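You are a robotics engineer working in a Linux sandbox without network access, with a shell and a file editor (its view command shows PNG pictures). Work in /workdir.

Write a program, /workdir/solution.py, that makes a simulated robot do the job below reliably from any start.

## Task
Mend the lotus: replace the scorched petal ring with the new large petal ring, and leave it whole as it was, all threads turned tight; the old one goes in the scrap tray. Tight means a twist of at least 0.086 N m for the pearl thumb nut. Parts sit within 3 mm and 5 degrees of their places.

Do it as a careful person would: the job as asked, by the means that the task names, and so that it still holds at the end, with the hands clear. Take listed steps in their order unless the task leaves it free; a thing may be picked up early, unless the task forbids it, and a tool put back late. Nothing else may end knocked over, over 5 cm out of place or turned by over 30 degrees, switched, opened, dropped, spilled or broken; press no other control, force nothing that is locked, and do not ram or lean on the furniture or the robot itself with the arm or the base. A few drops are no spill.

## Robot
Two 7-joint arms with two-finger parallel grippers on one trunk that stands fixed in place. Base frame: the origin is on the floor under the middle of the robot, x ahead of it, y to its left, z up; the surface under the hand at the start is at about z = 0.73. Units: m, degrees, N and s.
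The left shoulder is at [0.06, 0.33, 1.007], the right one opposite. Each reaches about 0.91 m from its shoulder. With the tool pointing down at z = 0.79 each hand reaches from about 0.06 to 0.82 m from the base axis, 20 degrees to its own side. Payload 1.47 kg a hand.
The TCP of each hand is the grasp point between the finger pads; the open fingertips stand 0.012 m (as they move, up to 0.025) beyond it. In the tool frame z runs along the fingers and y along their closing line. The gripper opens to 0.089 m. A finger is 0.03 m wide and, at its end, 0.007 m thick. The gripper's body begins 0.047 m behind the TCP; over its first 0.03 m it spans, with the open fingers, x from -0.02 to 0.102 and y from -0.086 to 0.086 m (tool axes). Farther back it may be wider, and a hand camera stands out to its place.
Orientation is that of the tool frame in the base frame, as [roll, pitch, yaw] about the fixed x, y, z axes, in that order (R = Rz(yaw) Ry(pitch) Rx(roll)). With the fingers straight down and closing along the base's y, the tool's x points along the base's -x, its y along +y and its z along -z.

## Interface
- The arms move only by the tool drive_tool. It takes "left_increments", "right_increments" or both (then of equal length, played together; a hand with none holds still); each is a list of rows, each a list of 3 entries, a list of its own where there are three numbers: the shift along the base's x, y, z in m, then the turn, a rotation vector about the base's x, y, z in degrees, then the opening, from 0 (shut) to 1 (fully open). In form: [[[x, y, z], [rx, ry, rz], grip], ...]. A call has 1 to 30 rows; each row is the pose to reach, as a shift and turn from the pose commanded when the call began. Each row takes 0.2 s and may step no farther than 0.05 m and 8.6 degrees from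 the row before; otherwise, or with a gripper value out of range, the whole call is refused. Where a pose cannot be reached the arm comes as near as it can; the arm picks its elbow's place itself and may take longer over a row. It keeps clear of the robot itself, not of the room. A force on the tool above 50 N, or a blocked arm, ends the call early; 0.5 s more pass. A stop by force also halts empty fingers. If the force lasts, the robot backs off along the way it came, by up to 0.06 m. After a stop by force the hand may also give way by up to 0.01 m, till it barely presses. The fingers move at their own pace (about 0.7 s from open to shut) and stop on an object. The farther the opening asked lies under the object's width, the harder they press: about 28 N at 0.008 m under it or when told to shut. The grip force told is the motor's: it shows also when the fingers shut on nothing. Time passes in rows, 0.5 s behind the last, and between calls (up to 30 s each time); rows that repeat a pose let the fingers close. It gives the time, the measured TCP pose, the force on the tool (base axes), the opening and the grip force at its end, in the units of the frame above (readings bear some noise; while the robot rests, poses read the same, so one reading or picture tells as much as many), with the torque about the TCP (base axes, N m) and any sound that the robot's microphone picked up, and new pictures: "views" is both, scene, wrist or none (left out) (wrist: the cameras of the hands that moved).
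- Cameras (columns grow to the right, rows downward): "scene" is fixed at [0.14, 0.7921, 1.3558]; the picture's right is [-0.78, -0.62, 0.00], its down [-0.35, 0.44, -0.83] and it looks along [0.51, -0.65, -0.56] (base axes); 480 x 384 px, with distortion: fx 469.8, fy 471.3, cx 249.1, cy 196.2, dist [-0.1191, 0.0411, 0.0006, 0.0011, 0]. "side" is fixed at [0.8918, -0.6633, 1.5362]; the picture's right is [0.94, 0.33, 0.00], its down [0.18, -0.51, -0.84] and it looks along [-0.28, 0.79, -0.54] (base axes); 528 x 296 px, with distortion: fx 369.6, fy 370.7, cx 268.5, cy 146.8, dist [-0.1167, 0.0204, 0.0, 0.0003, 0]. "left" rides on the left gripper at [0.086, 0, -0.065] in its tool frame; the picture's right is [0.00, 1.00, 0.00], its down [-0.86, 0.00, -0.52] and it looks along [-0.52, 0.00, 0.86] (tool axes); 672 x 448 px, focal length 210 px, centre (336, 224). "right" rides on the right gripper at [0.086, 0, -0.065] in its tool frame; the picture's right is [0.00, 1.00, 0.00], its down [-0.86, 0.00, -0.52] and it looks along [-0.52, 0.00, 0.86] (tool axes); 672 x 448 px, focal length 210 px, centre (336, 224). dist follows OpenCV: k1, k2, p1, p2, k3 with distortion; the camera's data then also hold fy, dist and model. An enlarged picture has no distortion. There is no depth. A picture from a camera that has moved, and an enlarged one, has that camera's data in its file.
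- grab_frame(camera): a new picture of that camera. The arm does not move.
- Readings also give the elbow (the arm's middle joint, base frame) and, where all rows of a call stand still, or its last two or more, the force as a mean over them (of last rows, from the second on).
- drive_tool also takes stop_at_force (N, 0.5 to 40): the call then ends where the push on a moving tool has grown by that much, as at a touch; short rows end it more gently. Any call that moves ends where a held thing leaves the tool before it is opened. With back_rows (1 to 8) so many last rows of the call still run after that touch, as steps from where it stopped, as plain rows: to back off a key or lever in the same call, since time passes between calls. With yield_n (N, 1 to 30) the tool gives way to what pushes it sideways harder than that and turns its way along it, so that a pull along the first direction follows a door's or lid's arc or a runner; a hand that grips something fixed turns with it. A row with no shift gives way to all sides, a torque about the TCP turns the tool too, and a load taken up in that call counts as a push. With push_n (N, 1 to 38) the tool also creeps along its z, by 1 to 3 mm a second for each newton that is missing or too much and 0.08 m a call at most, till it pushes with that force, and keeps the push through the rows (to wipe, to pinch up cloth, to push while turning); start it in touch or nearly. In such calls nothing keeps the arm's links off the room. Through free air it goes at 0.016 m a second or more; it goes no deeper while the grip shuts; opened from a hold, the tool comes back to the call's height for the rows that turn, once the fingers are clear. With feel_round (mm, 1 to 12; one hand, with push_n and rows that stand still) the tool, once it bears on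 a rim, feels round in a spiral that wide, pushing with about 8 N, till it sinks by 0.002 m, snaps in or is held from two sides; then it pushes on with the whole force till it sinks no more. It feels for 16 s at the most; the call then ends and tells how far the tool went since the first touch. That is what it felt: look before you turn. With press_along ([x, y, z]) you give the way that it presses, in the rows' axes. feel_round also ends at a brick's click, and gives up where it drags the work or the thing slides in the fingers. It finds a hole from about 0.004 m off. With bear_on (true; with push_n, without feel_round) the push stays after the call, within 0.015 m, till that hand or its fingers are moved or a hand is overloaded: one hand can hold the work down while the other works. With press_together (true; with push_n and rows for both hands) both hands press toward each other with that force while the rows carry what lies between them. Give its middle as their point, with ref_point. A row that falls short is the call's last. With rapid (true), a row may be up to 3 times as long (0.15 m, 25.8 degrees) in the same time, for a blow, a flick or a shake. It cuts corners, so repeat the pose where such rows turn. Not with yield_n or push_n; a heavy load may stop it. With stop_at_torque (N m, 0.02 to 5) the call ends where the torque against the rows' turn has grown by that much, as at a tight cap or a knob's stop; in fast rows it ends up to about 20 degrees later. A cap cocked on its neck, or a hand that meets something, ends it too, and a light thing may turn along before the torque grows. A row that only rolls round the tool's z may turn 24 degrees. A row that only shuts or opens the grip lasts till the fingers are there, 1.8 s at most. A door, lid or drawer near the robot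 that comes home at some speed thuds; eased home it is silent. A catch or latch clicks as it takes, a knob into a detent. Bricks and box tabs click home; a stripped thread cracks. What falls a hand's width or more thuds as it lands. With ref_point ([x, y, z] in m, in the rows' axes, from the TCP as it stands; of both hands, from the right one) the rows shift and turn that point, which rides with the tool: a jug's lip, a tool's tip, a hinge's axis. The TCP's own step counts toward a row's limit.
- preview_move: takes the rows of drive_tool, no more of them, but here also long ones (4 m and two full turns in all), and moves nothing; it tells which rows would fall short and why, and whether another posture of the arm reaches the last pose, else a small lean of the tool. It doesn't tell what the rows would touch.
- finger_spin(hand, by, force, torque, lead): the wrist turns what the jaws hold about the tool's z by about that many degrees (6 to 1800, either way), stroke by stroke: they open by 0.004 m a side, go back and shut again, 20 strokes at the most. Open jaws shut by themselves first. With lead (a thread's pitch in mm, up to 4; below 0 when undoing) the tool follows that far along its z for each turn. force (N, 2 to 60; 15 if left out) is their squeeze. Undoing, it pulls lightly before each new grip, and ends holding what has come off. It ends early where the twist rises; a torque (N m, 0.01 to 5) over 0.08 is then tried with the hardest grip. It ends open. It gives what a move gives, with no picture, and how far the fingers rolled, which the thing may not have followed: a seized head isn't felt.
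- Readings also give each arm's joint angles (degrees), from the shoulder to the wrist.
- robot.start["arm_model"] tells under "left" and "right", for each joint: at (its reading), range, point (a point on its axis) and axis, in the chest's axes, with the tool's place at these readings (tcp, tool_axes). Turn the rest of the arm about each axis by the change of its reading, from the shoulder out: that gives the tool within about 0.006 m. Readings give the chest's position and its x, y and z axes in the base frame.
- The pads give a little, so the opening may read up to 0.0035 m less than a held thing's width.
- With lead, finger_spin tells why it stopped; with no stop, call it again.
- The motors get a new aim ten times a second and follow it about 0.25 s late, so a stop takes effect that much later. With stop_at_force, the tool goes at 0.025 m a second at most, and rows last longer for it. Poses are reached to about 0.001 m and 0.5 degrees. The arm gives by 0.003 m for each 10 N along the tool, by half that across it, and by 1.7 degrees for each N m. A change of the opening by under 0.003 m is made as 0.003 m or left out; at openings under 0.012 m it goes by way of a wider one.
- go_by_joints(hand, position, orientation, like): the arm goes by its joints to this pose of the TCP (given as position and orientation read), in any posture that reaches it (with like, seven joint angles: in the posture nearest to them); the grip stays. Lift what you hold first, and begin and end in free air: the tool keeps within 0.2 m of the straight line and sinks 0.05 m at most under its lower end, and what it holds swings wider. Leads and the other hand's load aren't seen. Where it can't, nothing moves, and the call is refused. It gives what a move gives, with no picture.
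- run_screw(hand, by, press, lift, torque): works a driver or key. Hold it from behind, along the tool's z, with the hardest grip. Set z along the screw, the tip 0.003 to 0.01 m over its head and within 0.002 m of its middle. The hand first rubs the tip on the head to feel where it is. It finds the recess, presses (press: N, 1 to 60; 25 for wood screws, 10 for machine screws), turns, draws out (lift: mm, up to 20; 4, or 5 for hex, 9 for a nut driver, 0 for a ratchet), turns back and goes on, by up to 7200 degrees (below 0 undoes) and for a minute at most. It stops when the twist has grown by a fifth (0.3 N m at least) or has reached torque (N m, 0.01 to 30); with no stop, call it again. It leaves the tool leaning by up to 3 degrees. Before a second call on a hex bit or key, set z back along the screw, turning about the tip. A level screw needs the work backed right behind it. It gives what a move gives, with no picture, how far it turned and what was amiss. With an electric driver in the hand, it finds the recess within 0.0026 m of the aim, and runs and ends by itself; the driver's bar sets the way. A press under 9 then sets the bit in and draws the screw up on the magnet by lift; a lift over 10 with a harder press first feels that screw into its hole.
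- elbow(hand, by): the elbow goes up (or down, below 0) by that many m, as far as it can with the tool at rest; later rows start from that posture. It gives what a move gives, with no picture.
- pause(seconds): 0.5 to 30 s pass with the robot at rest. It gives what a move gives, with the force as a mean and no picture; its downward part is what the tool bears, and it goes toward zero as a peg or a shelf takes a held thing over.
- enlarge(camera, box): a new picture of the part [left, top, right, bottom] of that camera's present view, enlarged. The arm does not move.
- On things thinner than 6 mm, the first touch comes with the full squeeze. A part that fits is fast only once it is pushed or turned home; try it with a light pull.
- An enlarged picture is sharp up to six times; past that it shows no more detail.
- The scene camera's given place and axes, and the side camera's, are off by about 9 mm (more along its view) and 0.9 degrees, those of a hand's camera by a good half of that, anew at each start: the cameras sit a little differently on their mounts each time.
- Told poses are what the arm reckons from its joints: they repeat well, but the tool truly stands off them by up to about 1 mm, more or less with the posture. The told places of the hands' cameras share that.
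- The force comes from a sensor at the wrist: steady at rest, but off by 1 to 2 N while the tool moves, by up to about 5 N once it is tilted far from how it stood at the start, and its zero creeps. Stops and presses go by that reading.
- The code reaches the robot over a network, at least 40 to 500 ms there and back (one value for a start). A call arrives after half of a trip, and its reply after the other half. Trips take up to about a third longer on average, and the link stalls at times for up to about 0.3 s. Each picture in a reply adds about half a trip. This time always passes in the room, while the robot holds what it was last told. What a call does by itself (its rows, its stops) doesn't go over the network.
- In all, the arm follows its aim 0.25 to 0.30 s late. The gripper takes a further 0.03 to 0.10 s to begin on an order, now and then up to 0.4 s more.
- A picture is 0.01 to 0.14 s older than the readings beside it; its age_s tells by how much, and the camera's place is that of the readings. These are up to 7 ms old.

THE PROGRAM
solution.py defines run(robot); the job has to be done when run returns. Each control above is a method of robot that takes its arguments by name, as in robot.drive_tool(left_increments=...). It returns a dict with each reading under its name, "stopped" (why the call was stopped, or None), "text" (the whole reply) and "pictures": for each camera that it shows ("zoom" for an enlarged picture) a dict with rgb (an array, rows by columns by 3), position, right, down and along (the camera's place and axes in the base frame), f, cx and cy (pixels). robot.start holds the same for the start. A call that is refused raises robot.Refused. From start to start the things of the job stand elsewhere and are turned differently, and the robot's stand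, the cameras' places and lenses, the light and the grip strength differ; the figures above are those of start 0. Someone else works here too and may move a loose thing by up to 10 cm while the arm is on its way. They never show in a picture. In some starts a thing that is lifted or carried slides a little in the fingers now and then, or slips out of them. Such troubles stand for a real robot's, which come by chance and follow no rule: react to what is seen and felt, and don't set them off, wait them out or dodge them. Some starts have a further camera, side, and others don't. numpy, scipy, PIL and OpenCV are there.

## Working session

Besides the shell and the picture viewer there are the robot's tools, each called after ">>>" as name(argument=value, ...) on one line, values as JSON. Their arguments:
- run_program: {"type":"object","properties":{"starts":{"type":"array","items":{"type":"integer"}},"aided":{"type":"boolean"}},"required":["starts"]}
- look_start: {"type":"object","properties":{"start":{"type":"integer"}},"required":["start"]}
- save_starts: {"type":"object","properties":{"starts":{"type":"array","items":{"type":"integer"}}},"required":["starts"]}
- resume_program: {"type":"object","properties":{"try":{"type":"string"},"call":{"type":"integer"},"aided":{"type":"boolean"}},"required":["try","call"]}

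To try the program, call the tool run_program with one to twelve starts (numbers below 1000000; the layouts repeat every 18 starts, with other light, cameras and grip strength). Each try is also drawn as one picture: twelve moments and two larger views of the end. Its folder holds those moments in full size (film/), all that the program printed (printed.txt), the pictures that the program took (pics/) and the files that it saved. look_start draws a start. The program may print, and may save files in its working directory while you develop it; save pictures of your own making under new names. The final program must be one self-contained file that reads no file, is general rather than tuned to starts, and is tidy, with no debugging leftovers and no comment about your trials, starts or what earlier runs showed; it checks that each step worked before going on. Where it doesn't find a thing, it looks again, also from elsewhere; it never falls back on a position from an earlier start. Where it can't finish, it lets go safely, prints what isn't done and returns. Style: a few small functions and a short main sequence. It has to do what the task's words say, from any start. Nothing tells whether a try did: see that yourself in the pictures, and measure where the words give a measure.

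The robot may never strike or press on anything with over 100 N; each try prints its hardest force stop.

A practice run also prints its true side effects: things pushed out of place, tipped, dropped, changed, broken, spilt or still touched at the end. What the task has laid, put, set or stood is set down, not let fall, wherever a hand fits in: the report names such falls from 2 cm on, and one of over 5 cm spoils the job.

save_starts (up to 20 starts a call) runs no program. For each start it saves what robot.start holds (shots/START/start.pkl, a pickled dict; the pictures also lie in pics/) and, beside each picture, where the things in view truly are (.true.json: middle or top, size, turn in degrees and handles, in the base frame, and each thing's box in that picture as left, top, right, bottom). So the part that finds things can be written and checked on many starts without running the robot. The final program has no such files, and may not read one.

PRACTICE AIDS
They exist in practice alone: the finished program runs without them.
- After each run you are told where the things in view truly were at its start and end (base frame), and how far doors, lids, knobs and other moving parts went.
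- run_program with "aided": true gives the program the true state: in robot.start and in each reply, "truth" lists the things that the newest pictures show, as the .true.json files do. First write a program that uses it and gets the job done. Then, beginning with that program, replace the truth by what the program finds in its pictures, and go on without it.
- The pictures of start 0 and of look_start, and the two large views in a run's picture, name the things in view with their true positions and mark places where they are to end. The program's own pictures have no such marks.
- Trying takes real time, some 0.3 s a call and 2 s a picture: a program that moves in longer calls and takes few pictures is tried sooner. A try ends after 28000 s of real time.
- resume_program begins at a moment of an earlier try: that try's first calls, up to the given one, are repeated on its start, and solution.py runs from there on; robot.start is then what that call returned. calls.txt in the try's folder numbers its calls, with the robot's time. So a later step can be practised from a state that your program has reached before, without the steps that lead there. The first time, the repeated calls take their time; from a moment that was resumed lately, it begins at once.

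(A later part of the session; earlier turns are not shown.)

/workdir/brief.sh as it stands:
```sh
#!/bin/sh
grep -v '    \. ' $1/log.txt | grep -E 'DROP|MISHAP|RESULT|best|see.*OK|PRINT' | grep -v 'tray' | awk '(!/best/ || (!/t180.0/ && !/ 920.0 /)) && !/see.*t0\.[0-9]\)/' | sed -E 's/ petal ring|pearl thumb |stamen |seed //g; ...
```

>>> run_program(starts=[2,6,9,13,16], aided=true)

```text
start 2: the program ran to its end; ended at 722 s after 381 calls; force stops 0; side effects: lotus scorched was dropped, not set down; picture: runs/022_start2/film.png
truly, at the start (base frame, m): large petal ring middle [0.766, 0.169, 0.741], turned -164.0 degrees; silver petal ring middle [0.648, 0.08, 0.804], turned -67.0 degrees; small petal ring middle [0.648, 0.08, 0.813], turned -90.0 degrees; gilt stamen crown middle [0.648, 0.08, 0.822], turned -67.0 degrees; jade seed pod middle [0.648, 0.08, 0.831], turned -90.0 degrees; pearl thumb nut middle [0.648, 0.08, 0.851], turned -90.0 degrees; scorched petal ring middle [0.648, 0.08, 0.795], turned -90.0 degrees; scrap dish top [0.577, -0.038, 0.734], turned -69.0 degrees; long roller middle [0.625, -0.241, 0.761], turned -180.0 degrees; scrap tray middle [0.577, -0.038, 0.742], turned -69.0 degrees; roller rest middle [0.66, -0.24, 0.746], turned -90.0 degrees; short roller middle [0.697, -0.23, 0.761], turned -180.0 degrees
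truly, at the end (base frame, m): large petal ring middle [0.766, 0.169, 0.741], turned -164.0 degrees; silver petal ring middle [0.402, 0.065, 0.739], turned -82.0 degrees; small petal ring middle [0.435, -0.016, 0.739], turned -158.0 degrees; gilt stamen crown middle [0.485, 0.054, 0.739], turned -69.0 degrees; jade seed pod middle [0.499, 0.178, 0.739], turned -76.0 degrees; pearl thumb nut middle [0.513, 0.096, 0.741], turned 68.0 degrees; scorched petal ring middle [0.58, -0.042, 0.743], turned -143.0 degrees; scrap dish top [0.579, -0.04, 0.734], turned -69.0 degrees; scrap tray middle [0.579, -0.04, 0.742], turned -69.0 degrees; long roller middle [0.625, -0.241, 0.761], turned -180.0 degrees
296.9 the seed pod is no longer where it was; trying again

start 6: the program ran to its end; ended at 1952 s after 792 calls; force stops 0; side effects: lotus scorched was dropped, not set down; picture: runs/022_start6/film.png
truly, at the start (base frame, m): large petal ring middle [0.579, 0.264, 0.741], turned -156.0 degrees; silver petal ring middle [0.598, 0.08, 0.804], turned -67.0 degrees; small petal ring middle [0.598, 0.08, 0.813], turned -90.0 degrees; gilt stamen crown middle [0.598, 0.08, 0.822], turned -67.0 degrees; jade seed pod middle [0.598, 0.08, 0.831], turned -90.0 degrees; pearl thumb nut middle [0.598, 0.08, 0.851], turned -90.0 degrees; scorched petal ring middle [0.598, 0.08, 0.795], turned -90.0 degrees; scrap dish top [0.696, 0.025, 0.734], turned -104.0 degrees; long roller middle [0.575, -0.241, 0.761], turned -180.0 degrees; short roller middle [0.647, -0.23, 0.761], turned -180.0 degrees; roller rest middle [0.61, -0.24, 0.746], turned -90.0 degrees; index card middle [0.21, 0.62, 0.926], turned 0.0 degrees
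truly, at the end (base frame, m): large petal ring middle [0.579, 0.264, 0.741], turned -156.0 degrees; silver petal ring middle [0.318, 0.14, 0.739], turned 41.0 degrees; small petal ring middle [0.515, 0.235, 0.741], turned -99.0 degrees; gilt stamen crown middle [0.473, -0.017, 0.739], turned 174.0 degrees; jade seed pod middle [0.426, 0.059, 0.739], turned -148.0 degrees; pearl thumb nut middle [0.49, 0.017, 0.739], turned 20.0 degrees; scorched petal ring middle [0.355, -0.228, 0.743], turned 9.0 degrees; scrap dish top [0.362, -0.245, 0.734], turned 16.0 degrees; scrap tray middle [0.362, -0.245, 0.742], turned 16.0 degrees; long roller middle [0.575, -0.241, 0.761], turned -180.0 degrees; roller rest middle [0.61, -0.24, 0.746], turned -90.0 degrees; short roller middle [0.647, -0.23, 0.761], turned -180.0 degrees
 not come to rest where it should; trying again
872.9 the stamen crown did not come to rest where it should; trying again
876.0 the hand was held up on its way; trying again
889.0 the stamen crown did not come to rest where it should; trying again
891.8 the hand was held up on its way; trying again
905.0 the stamen crown did not come to rest where it should; trying again
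908.4 the hand was held up on its way; trying again
921.3 the stamen crown did not come to rest where it should; trying again
924.7 the hand was held up on its way; trying again
939.0 the hand was held up on its way; trying again
939.0 RESULT stamen crown FAILED the hand was held up on its way
1073.8 the silver petal ring slipped out of the fingers; trying again
1122.6 the fingers missed the silver petal ring; trying again
1174.1 the silver petal ring had to be pushed into the open; trying again
1223.3 the silver petal ring slipped out of the fingers; trying again
1278.2 the fingers missed the silver petal ring; trying again
1332.9 the silver petal ring had to be pushed into the open; trying again
1385.8 the silver petal ring slipped out of the fingers; trying again
1432.8 the silver petal ring slipped out of the fingers; trying again
1480.0 the silver petal ring had to be pushed into the open; trying again
1536.8 the silver petal ring slipped out of the fingers; trying again
1593.6 the silver petal ring slipped out of the fingers; trying again
1647.4 the silver petal ring had to be pushed into the open; trying again
1711.1 the silver petal ring slipped out of the fingers; trying again
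1922.0 the hand was held up on its way; trying again
1923.7 the hand was held up on its way; trying again
1925.3 the hand was held up on its way; trying again
1926.8 the hand was held up on its way; trying again
1928.5 the hand was held up on its way; trying again
1930.2 the hand was held up on its way; trying again
1931.8 the hand was held up on its way; trying again
1933.3 the hand was held up on its way; trying again
1935.0 the hand was held up on its way; trying again
1936.5 the hand was held up on its way; trying again
1938.1 the hand was held up on its way; trying again
1939.7 the hand was held up on its way; trying again
1941.2 the hand was held up on its way; trying again
1942.7 the hand was held up on its way; trying again
1944.1 the hand was held up on its way; trying again
1945.6 the hand was held up on its way; trying again
1945.6 RESULT scorched petal ring FAILED the hand was held up on its way

start 9: the program ran to its end; ended at 1589 s after 698 calls; force stops 0; side effects: none; picture: runs/022_start9/film.png
truly, at the start (base frame, m): large petal ring middle [0.436, 0.133, 0.739], turned -58.0 degrees; silver petal ring middle [0.548, 0.13, 0.804], turned -67.0 degrees; small petal ring middle [0.548, 0.13, 0.813], turned -90.0 degrees; gilt stamen crown middle [0.548, 0.13, 0.822], turned -67.0 degrees; jade seed pod middle [0.548, 0.13, 0.831], turned -90.0 degrees; pearl thumb nut middle [0.548, 0.13, 0.851], turned -90.0 degrees; scorched petal ring middle [0.548, 0.13, 0.795], turned -90.0 degrees; scrap dish top [0.679, 0.116, 0.734], turned 113.0 degrees; long roller middle [0.525, -0.191, 0.761], turned -180.0 degrees; short roller middle [0.597, -0.18, 0.761], turned -180.0 degrees; roller rest middle [0.56, -0.19,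 0.746], turned -90.0 degrees; bronze bearing middle [0.683, -0.12, 0.739], turned -90.0 degrees; white nylon saddle middle [0.683, -0.19, 0.749], turned -90.0 degrees
truly, at the end (base frame, m): large petal ring middle [0.431, 0.167, 0.739], turned -59.0 degrees; silver petal ring middle [0.336, 0.091, 0.739], turned -42.0 degrees; small petal ring middle [0.405, 0.021, 0.739], turned 154.0 degrees; gilt stamen crown middle [0.495, -0.018, 0.739], turned -87.0 degrees; jade seed pod middle [0.398, 0.255, 0.739], turned 30.0 degrees; pearl thumb nut middle [0.781, -0.073, 0.739], turned -17.0 degrees; scorched petal ring middle [0.679, 0.115, 0.743], turned -98.0 degrees; scrap dish top [0.679, 0.116, 0.734], turned 113.0 degrees; scrap tray middle [0.679, 0.116, 0.742], turned 113.0 degrees; long roller middle [0.525, -0.191, 0.761], turned -180.0 degrees; roller rest middle [0.56, -0.19, 0.746], turned -90.0 degrees; short roller middle [0.597, -0.18, 0.761], turned -180.0 degrees; lotus leaflet middle [0.875, 0.149, 0.863], turned -88.0 degrees
276.9 the pearl thumb nut lies out of reach; trying again
314.2 the pearl thumb nut lies out of reach; trying again
366.4 the pearl thumb nut had to be pushed into the open; trying again
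410.9 the pearl thumb nut lies out of reach; trying again
453.5 the pearl thumb nut lies out of reach; trying again
505.6 the pearl thumb nut had to be pushed into the open; trying again
552.5 the pearl thumb nut lies out of reach; trying again
594.4 the pearl thumb nut lies out of reach; trying again
644.8 the pearl thumb nut had to be pushed into the open; trying again
689.6 the pearl thumb nut lies out of reach; trying again
732.1 the pearl thumb nut lies out of reach; trying again
779.2 the pearl thumb nut had to be pushed into the open; trying again
825.3 the pearl thumb nut lies out of reach; trying again
868.6 the pearl thumb nut lies out of reach; trying again
914.9 the pearl thumb nut had to be pushed into the open; trying again
959.7 the pearl thumb nut lies out of reach; trying again
959.7 RESULT pearl thumb nut FAILED the pearl thumb nut lies out of reach
1055.4 the seed pod slipped out of the fingers; trying again

start 13: the program ran to its end; ended at 1065 s after 538 calls; force stops 0; side effects: none; picture: runs/022_start13/film.png
truly, at the start (base frame, m): large petal ring middle [0.68, 0.264, 0.741], turned 141.0 degrees; silver petal ring middle [0.598, 0.08, 0.804], turned -67.0 degrees; small petal ring middle [0.598, 0.08, 0.813], turned -90.0 degrees; gilt stamen crown middle [0.598, 0.08, 0.822], turned -67.0 degrees; jade seed pod middle [0.598, 0.08, 0.831], turned -90.0 degrees; pearl thumb nut middle [0.598, 0.08, 0.851], turned -90.0 degrees; scorched petal ring middle [0.598, 0.08, 0.795], turned -90.0 degrees; scrap dish top [0.656, -0.049, 0.734], turned -72.0 degrees; long roller middle [0.575, -0.241, 0.761], turned -180.0 degrees
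truly, at the end (base frame, m): large petal ring middle [0.68, 0.264, 0.741], turned 141.0 degrees; silver petal ring middle [0.423, 0.232, 0.739], turned 142.0 degrees; small petal ring middle [0.483, -0.082, 0.739], turned -128.0 degrees; gilt stamen crown middle [0.455, 0.132, 0.739], turned -43.0 degrees; jade seed pod middle [0.491, -0.002, 0.739], turned -107.0 degrees; pearl thumb nut middle [0.432, 0.056, 0.741], turned 157.0 degrees; scorched petal ring middle [0.655, -0.05, 0.743], turned 83.0 degrees; scrap dish top [0.656, -0.049, 0.734], turned -72.0 degrees; long roller middle [0.575, -0.241, 0.761], turned -180.0 degrees; roller rest middle [0.61, -0.24, 0.746], turned -90.0 degrees; lotus leaflet middle [0.877, 0.177, 0.863], turned -102.0 degrees; short roller middle [0.647, -0.23, 0.761], turned -180.0 degrees; scrap tray middle [0.656, -0.049, 0.742], turned -72.0 degrees
631.5 the silver petal ring slipped out of the fingers; trying again
679.7 the silver petal ring slipped out of the fingers; trying again
728.9 the silver petal ring had to be pushed into the open; trying again
783.9 the silver petal ring slipped out of the fingers; trying again
835.4 the silver petal ring slipped out of the fingers; trying again
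881.7 the silver petal ring had to be pushed into the open; trying again

start 16: the program ran to its end; ended at 1532 s after 695 calls; force stops 0; side effects: lotus scorched was dropped, not set down; picture: runs/022_start16/film.png
truly, at the start (base frame, m): large petal ring middle [0.776, 0.088, 0.739], turned 145.0 degrees; silver petal ring middle [0.648, 0.08, 0.804], turned -67.0 degrees; small petal ring middle [0.648, 0.08, 0.813], turned -90.0 degrees; gilt stamen crown middle [0.648, 0.08, 0.822], turned -67.0 degrees; jade seed pod middle [0.648, 0.08, 0.831], turned -90.0 degrees; pearl thumb nut middle [0.648, 0.08, 0.851], turned -90.0 degrees; scorched petal ring middle [0.648, 0.08, 0.795], turned -90.0 degrees; scrap dish top [0.667, -0.041, 0.734], turned -90.0 degrees; long roller middle [0.625, -0.241, 0.761], turned -180.0 degrees; index card middle [0.26, 0.62, 0.926], turned 0.0 degrees
truly, at the end (base frame, m): large petal ring middle [0.776, 0.088, 0.739], turned 145.0 degrees; silver petal ring middle [0.565, 0.067, 0.739], turned 142.0 degrees; small petal ring middle [0.417, -0.082, 0.739], turned 143.0 degrees; gilt stamen crown middle [0.515, -0.048, 0.739], turned -21.0 degrees; jade seed pod middle [0.506, 0.14, 0.739], turned -162.0 degrees; pearl thumb nut middle [0.514, 0.058, 0.741], turned 179.0 degrees; scorched petal ring middle [0.544, 0.117, 0.739], turned -82.0 degrees; scrap dish top [0.667, -0.041, 0.734], turned -90.0 degrees; long roller middle [0.625, -0.241, 0.761], turned -180.0 degrees; scrap tray middle [0.667, -0.041, 0.742], turned -90.0 degrees
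636.2 the fingers missed the scorched petal ring; trying again
691.6 the fingers missed the scorched petal ring; trying again
750.7 the scorched petal ring had to be pushed into the open; trying again
810.1 the fingers missed the scorched petal ring; trying again
872.0 the fingers missed the scorched petal ring; trying again
939.4 the scorched petal ring had to be pushed into the open; trying again
999.4 the fingers missed the scorched petal ring; trying again
1052.9 the fingers missed the scorched petal ring; trying again
1117.9 the scorched petal ring had to be pushed into the open; trying again
1183.5 the fingers missed the scorched petal ring; trying again
1239.5 the fingers missed the scorched petal ring; trying again
1293.5 the scorched petal ring had to be pushed into the open; trying again
1353.1 the fingers missed the scorched petal ring; trying again
1414.8 the fingers missed the scorched petal ring; trying again
1475.1 the scorched petal ring had to be pushed into the open; trying again
1527.4 the fingers missed the scorched petal ring; trying again
1527.4 RESULT scorched petal ring FAILED the fingers missed the scorched petal ring
```

```bash
cd /workdir && grep -n -m1 -B8 'hardest press' runs/021_start12/log.txt | cut -c1-250; echo; grep -E 'DROP|RESULT|tray OK' runs/022_start6/log.txt | cut -c1-100; awk '$1>690 && $1<800' runs/022_start6/log.txt | grep -E 'see .*OK|best|TOUCH|STOP|PRINT' | grep -v 'best.*920.0' | sed -E 's/n=[0-9]+ [0-9.]+s//; s/ERR.*truetilt/tt/' | cut -c1-230 | head -24
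```

```text
281- 466.9 > survey
282- 471.3     . d 17 [0.4261 0.0852 0.9201] [-179.8 -0.3 105.2] [-0.1 0.0 0.0] 0.0202 16.4 [43, -2, -9, 127, 0, 55, 139] 
283- 471.3   wide 054_wide
284- 471.3 > set_down
285- 471.3   best (384.0 185.3 754.4 y90.0 t120.0) twist 114 z [-0.   -0.87 -0.5 ] awk 32 0.8s
286- 477.5     . d 18 [0.3841 0.1855 0.9197] [-179.9 -0.2 12.3] [0.0 -0.2 0.0] 0.0202 16.1 [54, -22, -28, 144, -12, 56, 47] 
287- 481.9     . d 18 [0.3841 0.1848 0.9203] [-180.0 -37.4 -90.3] [-0.3 -0.1 -0.2] 0.0202 16.3 [73, -52, -68, 154, -16, 43, -67] 
288- 484.3     . d 8 [0.3847 0.1864 0.7677] [-179.8 -59.9 -90.2] [0.1 -0.5 0.1] 0.0202 16.2   the left forearm leant on something, up to 21 N
289: 486.2     . d 13 [0.3865 0.1896 0.7611] [-179.1 -59.1 -90.8] [0.0 -0.5 0.2] 0.0202 16.5 [91, -69, -117, 152, -22, 24, -98] STOP stopped in row 6 (left hand): the arm was blocked (forearm on something outside); the commanded pose is now the measu

  35.7   see 008 scrap tray OK 0.00 (696.0 22.9 730.0 y76.1 t0.0) ERR -0.0 -2.1 0.0 yaw 0.1 truetilt
 191.6 DROP pearl thumb nut lean
 405.4 PRINT RESULT pearl thumb nut FAILED the pearl thumb nut is not to be seen
 455.6 DROP seed pod lean
 541.6 RESULT seed pod ok {'c': array([0.426, 0.059, 0.739]), 'foot': 0.73, 'yaw': -148.0, 'tilt': 0
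 571.5 DROP stamen crown stem
 939.0 PRINT RESULT stamen crown FAILED the hand was held up on its way
 970.3 DROP small petal ring flat
 997.8 RESULT small petal ring ok {'c': array([0.515, 0.235, 0.741]), 'foot': 0.727, 'yaw': -99.0, '
1025.4 DROP silver petal ring flat
1752.8 RESULT silver petal ring ok {'c': array([0.318, 0.14 , 0.739]), 'foot': 0.73, 'yaw': 41.0, 't
1784.5 DROP scorched petal ring flat
1836.6   see 267 scrap tray OK 0.00 (361.0 -248.2 730.0 y17.2 t0.0) ERR -1.0 -3.2 0.0 yaw 1.2 trueti
1916.8   see 276 scrap tray OK 0.00 (361.1 -245.9 730.0 y17.2 t0.0) ERR -0.9 -0.9 0.0 yaw 1.2 trueti
1945.6 PRINT RESULT scorched petal ring FAILED the hand was held up on its way
 705.2   see 119 stamen crown OK 0.50 (704.4 -11.0 749.6 y7.1 t179.3) tt 180 
 714.4   best (724.0 -34.6 762.2 y-50.0 t170.0) twist 339 z [ 0.11 -0.13 -0.98] awk 69 0.5s
 731.4     . d 6 [0.7158 -0.0297 0.7797] [179.9 10.0 129.8] [0.1 -0.2 0.9] 0.0 18.8  TOUCH
 733.2 PRINT the stamen crown had to be pushed into the open; trying again
 765.7   see 125 stamen crown OK 0.50 (704.9 -11.5 749.5 y7.0 t179.2) tt 180 
 774.8   best (707.5 -11.9 757.4 y-8.0 t165.0) twist 20 z [ 0.26 -0.04 -0.97] awk 2 1.2s
 781.2   see 127 stamen crown OK 0.59 (703.4 -11.2 753.5 y7.3 t179.9) tt 180 
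 797.9   best (484.6 -79.4 756.2 y45.0 t140.0) twist 89 z [-0.45 -0.45 -0.77] awk 5 1.4s
```

View /workdir/runs/022_start6/film.png

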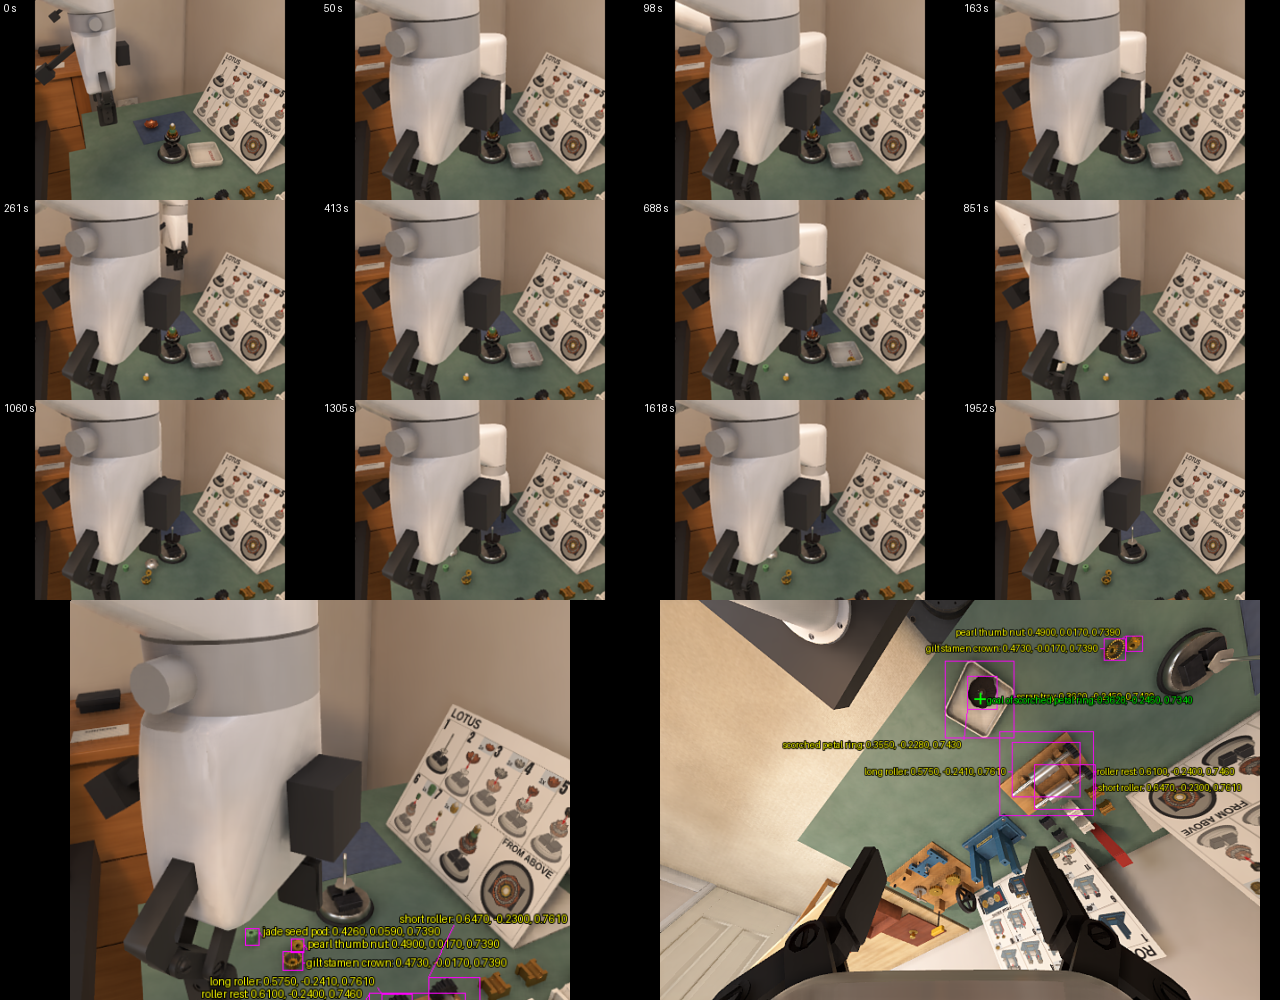

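```bash
cd /workdir && wc -l c_*.py && cat build.sh && cat c_vis.py
```

```text
    83 c_dev.py
   820 c_job.py
   689 c_job_v1.py
   720 c_job_v2.py
   802 c_job_v3.py
    80 c_map.py
    74 c_map_v1.py
   398 c_vis.py
  3666 total
#!/bin/sh
cd /workdir; cat c_vis.py c_map.py c_job.py > core.py
case "$1" in final) cp core.py solution.py;; *) cat core.py c_dev.py $1 > solution.py;; esac
python -c "import solution" && wc -l core.py
"""Mend the lotus: swap its scorched petal ring for the new one, with the left hand and its camera."""
from collections import namedtuple
from dataclasses import dataclass
from itertools import product

import cv2
import numpy as np
from scipy.interpolate import PchipInterpolator
from scipy.spatial.transform import Rotation

MM = 0.001
UP, LEVEL, NONE = np.array([[0.0, 0, 1], [1, 1, 0], [0, 0, 0]])
MIDDLE = UP * 0.01      # of a part, from its foot
UNTURNED = Rotation.identity()
SHOULDER = np.array([0.06, 0.33, 1.007])


class Unfinished(Exception):
    """The job cannot go on."""


class Mishap(Exception):
    """A step went wrong, and may be tried again."""


class Slipped(Mishap):
    """A part has left the fingers."""


# ---------------------------------------------------------------- geometry

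@dataclass(frozen=True, eq=False)
class Pose:
    at: np.ndarray
    turn: Rotation

    def __mul__(self, other):
        return Pose(self.place(other.at), self.turn * other.turn)

    def inv(self):
        return Pose(-self.turn.inv().apply(self.at), self.turn.inv())

    def place(self, points):
        return points @ self.turn.as_matrix().T + self.at

    def shifted(self, by):
        return Pose(self.at + by, self.turn)

    def raised_to(self, height):
        return Pose(self.at * LEVEL + UP * height, self.turn)

    def levelled(self, point=NONE):
        """An upright pose with the same yaw, at one of this pose's points."""
        return Pose(self.place(point), about('z', self.yaw))

    def nudged(self, step):
        """The pose shifted (mm) and turned (degrees) by six numbers."""
        return Pose(self.at + step[:3] * MM, Rotation.from_rotvec(step[3:], degrees=True) * self.turn)

    def step_to(self, other):
        """The shift and the turn (degrees) that lead to another pose."""
        return other.at - self.at, (other.turn * self.turn.inv()).as_rotvec(degrees=True)

    def is_near(self, other):
        shift, turn = self.step_to(other)
        return np.linalg.norm(shift) < 1.5 * MM and np.linalg.norm(turn) < 1

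    @property
    def tilt(self):
        return np.degrees(np.arccos(np.clip(self.turn.apply(UP)[2], -1, 1)))

    @property
    def yaw(self):
        x, y, _ = self.turn.apply([0, 1, 0])
        return np.degrees(np.arctan2(-x, y))


def about(axis, degrees):
    return Rotation.from_euler(axis, degrees, degrees=True)


def unit(vectors):
    return vectors / (np.linalg.norm(vectors, axis=-1, keepdims=True) + 1e-12)


def apart(a, b):
    """The level distance between points."""
    return np.linalg.norm(a[..., :2] - b[..., :2], axis=-1)


def wrapped(angle, period):
    return (angle + period / 2) % period - period / 2


# ---------------------------------------------------------------- shapes (mm, from the middle of the foot)

Shape = namedtuple('Shape', 'skin normals lines tangents facing dark')


def polar(r, angle, h):
    r, angle, h = np.broadcast_arrays(r, np.radians(angle), h)
    return np.stack([r * np.cos(angle), r * np.sin(angle), h], -1)


def resample(points, step):
    points = np.array(points, float)
    way = np.r_[0, np.cumsum(np.linalg.norm(np.diff(points, axis=0), axis=1))]
    count = max(2, round(way[-1] / step))
    return np.stack([np.interp((np.arange(count) + 0.5) / count * way[-1], way, c) for c in points.T], -1)


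def surface(grid):
    normals = unit(np.cross(np.gradient(grid, axis=1), np.gradient(grid, axis=0)))
    return grid.reshape(-1, 3), normals.reshape(-1, 3)


def lathe(profile, step=0.45, centre=0.0):
    r, h = resample(profile, step).T[:, :, None]
    return surface(polar(r, np.linspace(0, 360, int(2 * np.pi * r.max() / step)), h) + centre)


def ball(radius, centre):
    return lathe(polar(radius, np.linspace(-60, 88, 20), 0)[:, :2], 0.3, centre)


def line(points, facing=0.0, dark=False):
    return points, unit(np.gradient(points, axis=0)), np.broadcast_to(facing, points.shape), np.full(len(points), dark)


def edge(points, step=0.5):
    return line(resample(points, step))


def circle(r, h, centre=0.0):
    return edge(polar(r, np.arange(0, 361, 3), h) + centre)


def shape(skins, lines):
    """Skins give contours and hide what lies behind them; lines are edges or dark marks."""
    skin, normals = [np.concatenate(c) for c in zip(*skins)] or np.zeros((2, 0, 3))
    points, *rest = [np.concatenate(c) for c in zip(*lines)]
    return Shape(skin * MM, normals, points * MM, *rest)


def hub():
    return ([lathe([(3.3, 0), (7.6, 0), (7.6, 9), (4.3, 9), (3.3, 8.2), (3.3, 0)])],
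            [circle(r, h) for r in (7.6, 4.3) for h in (0, 9)])


def ring_shape(radius):
    skins, lines = hub()
    flare = PchipInterpolator([0.9, 1.5, 3.5, 6.5, 10, 14, 19], [0, 0.177, 0.482, 0.714, 0.883, 0.973, 1])

    def wall(angle, across, h, inset=0.0):
        slope = flare(h, 1) * (radius - 7.5)
        outward = unit(polar(1, angle + 22.5 * across, -slope))
        r = 7.5 + (radius - 7.5) * flare(h) * (1 - 0.055 * across ** 2)
        return polar(r, angle + 22.5 * across, h) - inset * outward, outward

    across, along = np.linspace(-1, 1, int(radius * 1.8) | 1), np.linspace(0, 1, int(radius * 2.8)) ** 1.5
    rim = np.interp(abs(across), [0, 0.25, 0.5, 0.75, 1], [19.5, 17.75, 16.55, 14.95, 12.55])
    for angle in range(0, 360, 45):
        skins.append(surface(wall(angle, across, 0.9 + (rim - 0.9) * along[:, None])[0]))
        lines.append(line(wall(angle, across, rim)[0]))
        for side, (inset, sign) in product((-1, 0, 1), ((0, 1), (0.7, -1))):
            h = 1.3 + (15.3 if side else 16.1) * along[::2]
            vein, outward = wall(angle, side * np.interp(h, [0, 12, 17], [0.544, 0.53, 0.272]), h, inset)
            lines.append(line(vein, sign * outward, dark=True))
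    return shape(skins, lines)


def crown_shape():
    skins, lines = hub()
    path = resample([(7.3, 0, 1.2), (9.5, 0, 2.25), (12.25, 0, 5.8), (13.65, 0, 16.3)], 0.5)
    outward = np.cross([0, 1, 0], unit(np.gradient(path, axis=0)))
    turn = np.linspace(0, 2 * np.pi, 13)[:, None]
    rib = path[:, None] + 0.76 * (outward[:, None] * np.cos(turn) + np.sin(turn) * [0, 1, 0])
    for angle in range(0, 360, 15):
        skins += [surface(rib @ about('z', angle).as_matrix().T), ball(1.36, polar(13.65, angle, 17.3))]
    return shape(skins, lines)


def pod_shape():
    profile = [(3.45, 0), (8.25, 0), (8.25, 7.8), (10.35, 7.8), (10.35, 18), (3.45, 18), (3.45, 0)]
    seeds = [circle(1.04, 18, polar(8.95, angle, 0)) for angle in range(0, 360, 36)]
    return shape([lathe(profile)], [circle(*corner) for corner in profile[:-1]] + seeds)


def nut_shape():
    profile = [(2.6, 0), (7.25, 0), (7.25, 3), (9.55, 3), (9.55, 12.1), (4, 12.1)]
    return shape([lathe(profile), ball(6.26, UP * 15.55)], [circle(7.25, 0), circle(9.4, 3), circle(9.25, 12.1)])


def tray_shape():
    angles = np.arange(0.5, 362, 3)
    corners = polar(40.5 * np.sqrt(2), angles // 90 * 90 + 45, 0)
    return shape([], [edge(corners + polar(12, angles, 23.5), 1.5)])


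def fingers_shape(opening):
    """The straight edges of both fingers in the tool's frame."""
    edges = np.array([
        [(11.5, 0.4, 22.8), (-11.5, 0.4, 22.8)], [(11, 0.4, -15.05), (-11, 0.4, -15.05)],
        [(14.9, 0.4, 20), (14.9, 0.4, -11)], [(-14.9, 0.4, 20), (-14.9, 0.4, -11)],
        [(15, 7.88, 21), (15, 7.88, 7)], [(14.7, 3.3, 23.35), (14.7, 7.3, 23.35)], [(8, 14.5, 8), (8, 14.5, -8)]])
    return shape([], [edge((ends + [0, opening / MM / 2, 0]) * [1, side, 1]) for ends in edges for side in (-1, 1)])


@dataclass(frozen=True, eq=False)
class Thing:
    name: str
    shape: Shape
    radius: float
    period: float           # it looks the same after this turn
    colour: tuple           # greenness, warmth and lightness beside the table's
    seat: float = 0.0       # height of its foot on the stem, from the tight nut's foot
    width: float = 0.0      # between the fingers
    bite: float = 0.0       # height of the fingertips over its foot
    belt: float = 0.0       # height of its widest band
    lies: tuple = ()        # the tilts at which it rests on its side
    flat: float = 0.0       # turn of the hand that gives each finger two petals


def ring(name, radius, colour, seat, width, bite):
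    return Thing(f'{name} petal ring', ring_shape(radius / MM), radius, 45, colour, seat, width, bite, 0.016, flat=22.5)


GOLD, COPPER, JADE, PEARL = (0.17, 1.0, -0.4), (-0.18, 1.15, -0.45), (0.25, 0.03, -0.2), (0.05, 0.6, 0.1)
NUT = Thing('pearl thumb nut', nut_shape(), 0.0095, 360, PEARL, 0.0, 0.0186, 0.0025, 0.008, (90, 121))
POD = Thing('seed pod', pod_shape(), 0.0104, 36, JADE, -0.018, 0.020, 0.0105, 0.013, (72, 90))
CROWN = Thing('stamen crown', crown_shape(), 0.015, 15, GOLD, -0.027, 0.0283, 0.0115, 0.013, (50, 87))
SMALL = ring('small', 0.01875, COPPER, -0.036, 0.0352, 0.0115)
SILVER = ring('silver', 0.02385, (-0.13, 0.1, 0.2), -0.045, 0.0448, 0.0115)
NEW = ring('new', 0.0289, COPPER, -0.054, 0.0544, 0.008)
OLD = ring('scorched', 0.0289, (-0.17, 0.17, -1.15), -0.054, 0.0544, 0.008)
TRAY = Thing('scrap tray', tray_shape(), 0.055, 90, (-0.13, 0.12, 0.1))


# ---------------------------------------------------------------- fitting shapes to pictures

class View:
    """A picture with its camera; the hand fills its rows from the horizon on."""

    def __init__(self, picture, correction, nearest=NONE):
        self.rgb, self.f = picture['rgb'], picture['f']
        self.size = np.array(self.rgb.shape[1::-1])
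        self.centre = np.array([picture['cx'], picture['cy']]) - 0.5
        axes = np.array([picture['right'], picture['down'], picture['along']]).T
        self.camera = Pose(np.array(picture['position'], float), Rotation.from_matrix(axes)) * correction
        self.tone = cv2.GaussianBlur(np.sqrt(self.rgb.astype(np.float32) + 4), (0, 0), 1.0)
        self.horizon = self.project(nearest)[1]

    def project(self, points):
        seen = (points - self.camera.at) @ self.camera.turn.as_matrix()
        return self.centre + self.f * seen[..., :2] / np.maximum(seen[..., 2:], MM)

    def scale(self, point):
        """Pixels to the millimetre at a point."""
        return self.f * MM / max(0.03, self.camera.inv().place(point)[2])

    def meet(self, pixel, height):
        ray = self.camera.turn.apply(np.r_[(pixel - self.centre) / self.f, 1])
        return self.camera.at + ray * (height - self.camera.at[2]) / ray[2]

    def shows(self, pixels):
        return ((pixels > 2) & (pixels < self.size - 3)).all(-1)


def sample(image, pixels):
    return cv2.remap(image, pixels.astype(np.float32), None, cv2.INTER_LINEAR, borderMode=cv2.BORDER_REPLICATE)


def unhidden(eye, points, skin):
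    """Which points the skin leaves in sight, by a coarse depth picture."""
    if not len(skin):
        return np.ones(len(points), bool)
    rays = np.r_[points, skin] - eye
    depth = np.linalg.norm(rays, axis=1)
    sideways = np.linalg.svd(eye[None])[2][1:]
    cells = (rays @ sideways.T * (np.linalg.norm(eye) / depth / (0.6 * MM))[:, None] // 1).astype(int)
    cells -= cells.min(0) - 3
    nearest = np.full(cells.max(0) + 4, 9, np.float32)
    np.minimum.at(nearest, tuple(cells[len(points):].T), depth[len(points):].astype(np.float32))
    nearest = cv2.dilate(cv2.erode(nearest, np.ones((3, 3))), np.ones((5, 5)))
    return depth[:len(points)] < nearest[tuple(cells[:len(points)].T)] + 1.2 * MM


def outline(view, shape, pose):
    """What a view shows of a shape: points on it, their pixels, the normals there, and which are dark marks."""
    eye = pose.inv().place(view.camera.at)
    slant = np.einsum('ij,ij->i', unit(eye - shape.skin), shape.normals)
    limb = np.flatnonzero(slant[:-1] * slant[1:] < 0)
    limb += abs(slant[limb + 1]) < abs(slant[limb])
    limb = limb[abs(slant[limb]) < 0.3]
    front = np.sum(unit(eye - shape.lines) * shape.facing, 1) >= 0.2 * shape.dark
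    points = np.r_[shape.skin[limb], shape.lines[front]]
    tangents = np.r_[unit(np.cross(eye - shape.skin[limb], shape.normals[limb])), shape.tangents[front]]
    dark = np.r_[np.zeros(len(limb), bool), shape.dark[front]]
    keep = unhidden(eye, points, shape.skin)
    pixels = view.project(pose.place(points[keep]))
    along = unit(view.project(pose.place(points[keep] + tangents[keep] * 0.1 * MM)) - pixels)
    return points[keep], pixels, along[:, ::-1] * [-1, 1], dark[keep]


def grain(view, shrink, faint):
    """The direction of the picture's edges as a doubled angle, weighted by how clear they are."""
    tone = cv2.resize(view.tone, None, fx=shrink, fy=shrink, interpolation=cv2.INTER_AREA)
    gx, gy = cv2.Scharr(tone, -1, 1, 0) / 32, cv2.Scharr(tone, -1, 0, 1) / 32
    xx, yy, xy = (cv2.GaussianBlur(a.sum(2), (0, 0), 0.7) for a in (gx * gx, gy * gy, gx * gy))
    return np.dstack([xx - yy, 2 * xy]) / (xx + yy + faint)[..., None]


def slide(view, shape, poses, reach, cell=0.5, faint=0.03):
    """Slide each pose over the picture to where its outline lies best; give (score, pose), best first."""
    if not poses:
        return []
    scale = view.scale(poses[0].at)
    shrink = min(1.0, 1 / (scale * cell))
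    n = int(reach / MM * scale * shrink) + 1
    field = np.pad(grain(view, shrink, faint), [(2 * n, 2 * n), (2 * n, 2 * n), (0, 0)])
    found = []
    for pose in poses:
        _, pixels, normals, _ = outline(view, shape, pose)
        cells = np.round((pixels + 0.5) * shrink - 0.5).astype(int) + n
        inside = ((cells >= 0) & (cells < np.array(field.shape[1::-1]) - 2 * n)).all(1)
        if inside.mean() > 0.5:
            low, high = cells[inside].min(0), cells[inside].max(0) + 1
            x, y = normals[inside].T
            stamp = np.zeros((*(high - low)[::-1], 2), np.float32)
            np.add.at(stamp, tuple((cells[inside] - low).T[::-1]), np.c_[x * x - y * y, 2 * x * y] / len(cells))
            window = field[low[1]:high[1] + 2 * n, low[0]:high[0] + 2 * n]
            _, score, _, spot = cv2.minMaxLoc(cv2.matchTemplate(window, stamp, cv2.TM_CCORR))
            at = view.meet(view.project(pose.at) + (np.array(spot) - n) / shrink, pose.at[2])
            found.append((score, Pose(at, pose.turn)))
    return sorted(found, key=lambda match: -match[0])


def nearest_edges(view, pixels, normals, dark, reach):
    """How far along its normal the next clear edge or dark mark lies from each pixel, and how clear it is."""
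    steps = np.arange(-reach - 2, reach + 2.1, 0.5)
    cut = sample(view.tone, pixels[:, None] + normals[:, None] * steps[:, None])
    slope = np.linalg.norm(cut[:, 5:-3] - cut[:, 3:-5], axis=2)
    dip = np.maximum(0, (cut[:, 8:] + cut[:, :-8] - 2 * cut[:, 4:-4]).mean(2))
    clear, steps = np.where(dark[:, None], dip / 2, slope), steps[4:-4]
    peaks = clear[:, 1:-1] * (clear[:, 1:-1] >= np.maximum(clear[:, 2:], clear[:, :-2]))
    rows, k = np.arange(len(pixels)), np.argmax(np.sqrt(peaks) * np.exp(-(steps[1:-1] / reach) ** 2), 1)
    a, b, c = (clear[rows, k + d] for d in range(3))
    offset = steps[k + 1] + np.clip(0.25 * (a - c) / (a - 2 * b + c - 1e-9), -0.25, 0.25)
    return offset, view.shows(pixels) * peaks[rows, k] ** 2 / (peaks[rows, k] ** 2 + 0.03)


def refine(view, shape, pose, spread):
    """Pull a pose onto the edges; spread says how far (mm, degrees) it may be off. Gives (score, pose)."""
    step, prior = np.zeros(6), 1 / np.square(spread)
    scale = view.scale(pose.at)
    for reach in (1.2, 1.0, 0.8, 0.6, 0.45, 0.3, 0.3):
        points, pixels, normals, dark = outline(view, shape, pose.nudged(step))
        gaps, clear = nearest_edges(view, pixels, normals, dark, max(2, round(reach * scale)))
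        shifts = [view.project(pose.nudged(step + 0.1 * way).place(points)) - pixels for way in np.eye(6)]
        effect, gaps, change = np.sum(np.array(shifts) * normals, 2).T * 10 / scale, gaps / scale, np.zeros(6)
        for _ in range(4):
            weighted = effect.T * 10 * clear / (1 + ((gaps - effect @ change) / (reach / 3)) ** 2) ** 2
            change = np.linalg.solve(weighted @ effect + np.diag(prior), weighted @ gaps - prior * step)
        step += change
    return np.mean(clear * np.exp(-((gaps - effect @ change) / 0.17) ** 2)), pose.nudged(step)


def fit(view, shape, poses, reach, spread):
    """The best (score, pose) of a shape near any of some guesses."""
    rough = [pose for _, pose in slide(view, shape, poses, reach)[:5]]
    matches = [refine(view, shape, pose, spread) for _, pose in slide(view, shape, rough, 2 * MM)[:4]]
    return max(matches, key=lambda match: match[0], default=(0, None))


def resting(thing, at, turn):
    """The pose of a thing that rests, turned so, on a level surface with its middle over a point."""
    middle = turn.apply(MIDDLE) * LEVEL
    return Pose(at - middle - UP * min(turn.apply(thing.shape.skin)[:, 2], default=0), turn)


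def standing(thing, tilt=0):
    """The turns that an upright or upturned thing may have."""
    step = min(10, 0.08 / thing.radius + 1) if thing.period < 360 else 360
    return [about('z', yaw) * about('y', tilt) for yaw in np.arange(0, thing.period, step)]


def toppled(thing):
    """The turns that a fallen part may have."""
    rolls = np.arange(3) * thing.period / 3 if thing.period < 360 else [0]
    return standing(thing, 180) + [about('z', yaw) * about('y', tilt) * about('z', roll)
                                   for yaw, tilt, roll in product(range(0, 360, 8), thing.lies, rolls)]


def leaning(pose):
    """Poses near a resting one, for a part that leans on something."""
    middle = pose.place(MIDDLE)
    return [Pose(middle + UP * tilt * 0.35 * MM, Rotation.from_rotvec(polar(tilt, way, 0), degrees=True))
            * pose.shifted(-middle) for tilt in (8, 16) for way in range(0, 360, 30)]
```

```bash
cd /workdir && cat c_map.py
```

```text
# ---------------------------------------------------------------- the table, by its colours

TABLE = 0.73
CELL = 0.002
UNSEEN, TAKEN, MAT, BARE = range(4)


def colours(rgb):
    """Greenness, warmth and lightness; a shadow changes the first two only a little."""
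    red, green, blue = np.log(rgb.astype(np.float32) + 6).transpose(2, 0, 1)
    return np.dstack([green - (red + blue) / 2, red - blue, (red + green + blue) / 3])


def blurred(image, size):
    return cv2.GaussianBlur(image.astype(np.float32), (0, 0), size / CELL)


def distance_to(mask):
    return cv2.distanceTransform((~mask).astype(np.uint8), cv2.DIST_L2, 5) * CELL


class Table:
    """A map of what the camera has seen on the table."""

    def __init__(self):
        self.cells = np.mgrid[0.1:1.0:CELL, -0.3:0.7:CELL, 0:1].reshape(3, 450, 500).transpose(1, 2, 0) + UP * TABLE
        self.kind = np.full(self.cells.shape[:2], UNSEEN)
        self.large = np.zeros(self.kind.shape, bool)    # such as the floor, or the leaflet and the wall, which are tall
        self.to_tall = np.ones(self.kind.shape)
        self.colour = np.zeros(3)

    def from_above(self, view, height):
        """The colours and the kinds of ground that a view shows at a height over each cell."""
        pixels = view.project(self.cells + UP * height)
        seen = view.shows(pixels) & (pixels[..., 1] < view.horizon)
        colour = sample(colours(cv2.GaussianBlur(view.rgb, (0, 0), 1.2)), pixels)
        greenest = np.percentile(colour[seen][:, 0], 85)
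        self.colour = np.median(colour[seen & (abs(colour[..., 0] - greenest) < 0.04)], 0)
        green, warm, light = (colour - self.colour).transpose(2, 0, 1)
        gleam = cv2.morphologyEx(np.float32(light), cv2.MORPH_TOPHAT, np.ones((15, 15)))
        bare = (green > -0.065) & (green < 0.12) & (abs(warm) < 0.35) & (gleam < 0.22)
        mat = (green < -0.1) & (warm < 0.05 + 1.2 * (green + 0.1)) & (abs(light + 0.2) < 0.7)
        ground = cv2.morphologyEx(np.uint8(bare | mat), cv2.MORPH_CLOSE, np.ones((4, 4))) > 0
        kind = np.select([~seen, ~ground, cv2.medianBlur(np.uint8(bare), 5) > 0], [UNSEEN, TAKEN, BARE], MAT)
        return colour - self.colour, kind

    def update(self, view):
        _, kind = self.from_above(view, 0)
        self.kind = np.where(kind == UNSEEN, self.kind, kind)
        self.large = (self.kind == TAKEN) & (distance_to(distance_to(self.kind > TAKEN) > 0.08) < 0.085)
        self.to_tall = distance_to(self.large & (self.cells[..., 0] > 0.35))

    def to_things(self, but, pose):
        """For each cell, the distance to the next thing, but for one at some pose."""
        ignored = apart(self.cells, pose.place(MIDDLE)) < 1.3 * but.radius + 0.012 if but else False
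        return distance_to((self.kind == TAKEN) & np.logical_not(ignored))

    def likely(self, view, colour, radius, height, near=None):
        """Places that show a patch of some colour and size, the likeliest first."""
        shown, kind = self.from_above(view, height)
        like = np.exp(-np.sum(((blurred(shown, 0.003) - colour) / [0.25, 0.6, 1.2]) ** 2, 2)) * (kind == TAKEN)
        score = blurred(like, 0.55 * radius) - blurred(np.maximum(like, 0.25 * (kind == TAKEN)), 1.6 * radius)
        score *= (apart(self.cells, SHOULDER) < 0.85) * ~self.large
        if near is not None:
            score *= np.exp(-apart(self.cells, near) / 0.3)
        return self.peaks(score, radius + 0.012, 0.04)

    def peaks(self, score, spacing, least):
        """Up to six places with the highest scores, some way apart."""
        places = []
        while len(places) < 6 and score.max() > least:
            places.append(self.cells[np.unravel_index(score.argmax(), score.shape)])
            score = score * (apart(self.cells, places[-1]) > spacing)
        return places

    def under(self, values, points):
        index = np.clip((points[..., :2] - self.cells[0, 0, :2]) // CELL, 0, np.array(values.shape) - 1).astype(int)
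        return values[index[..., 0], index[..., 1]]
```

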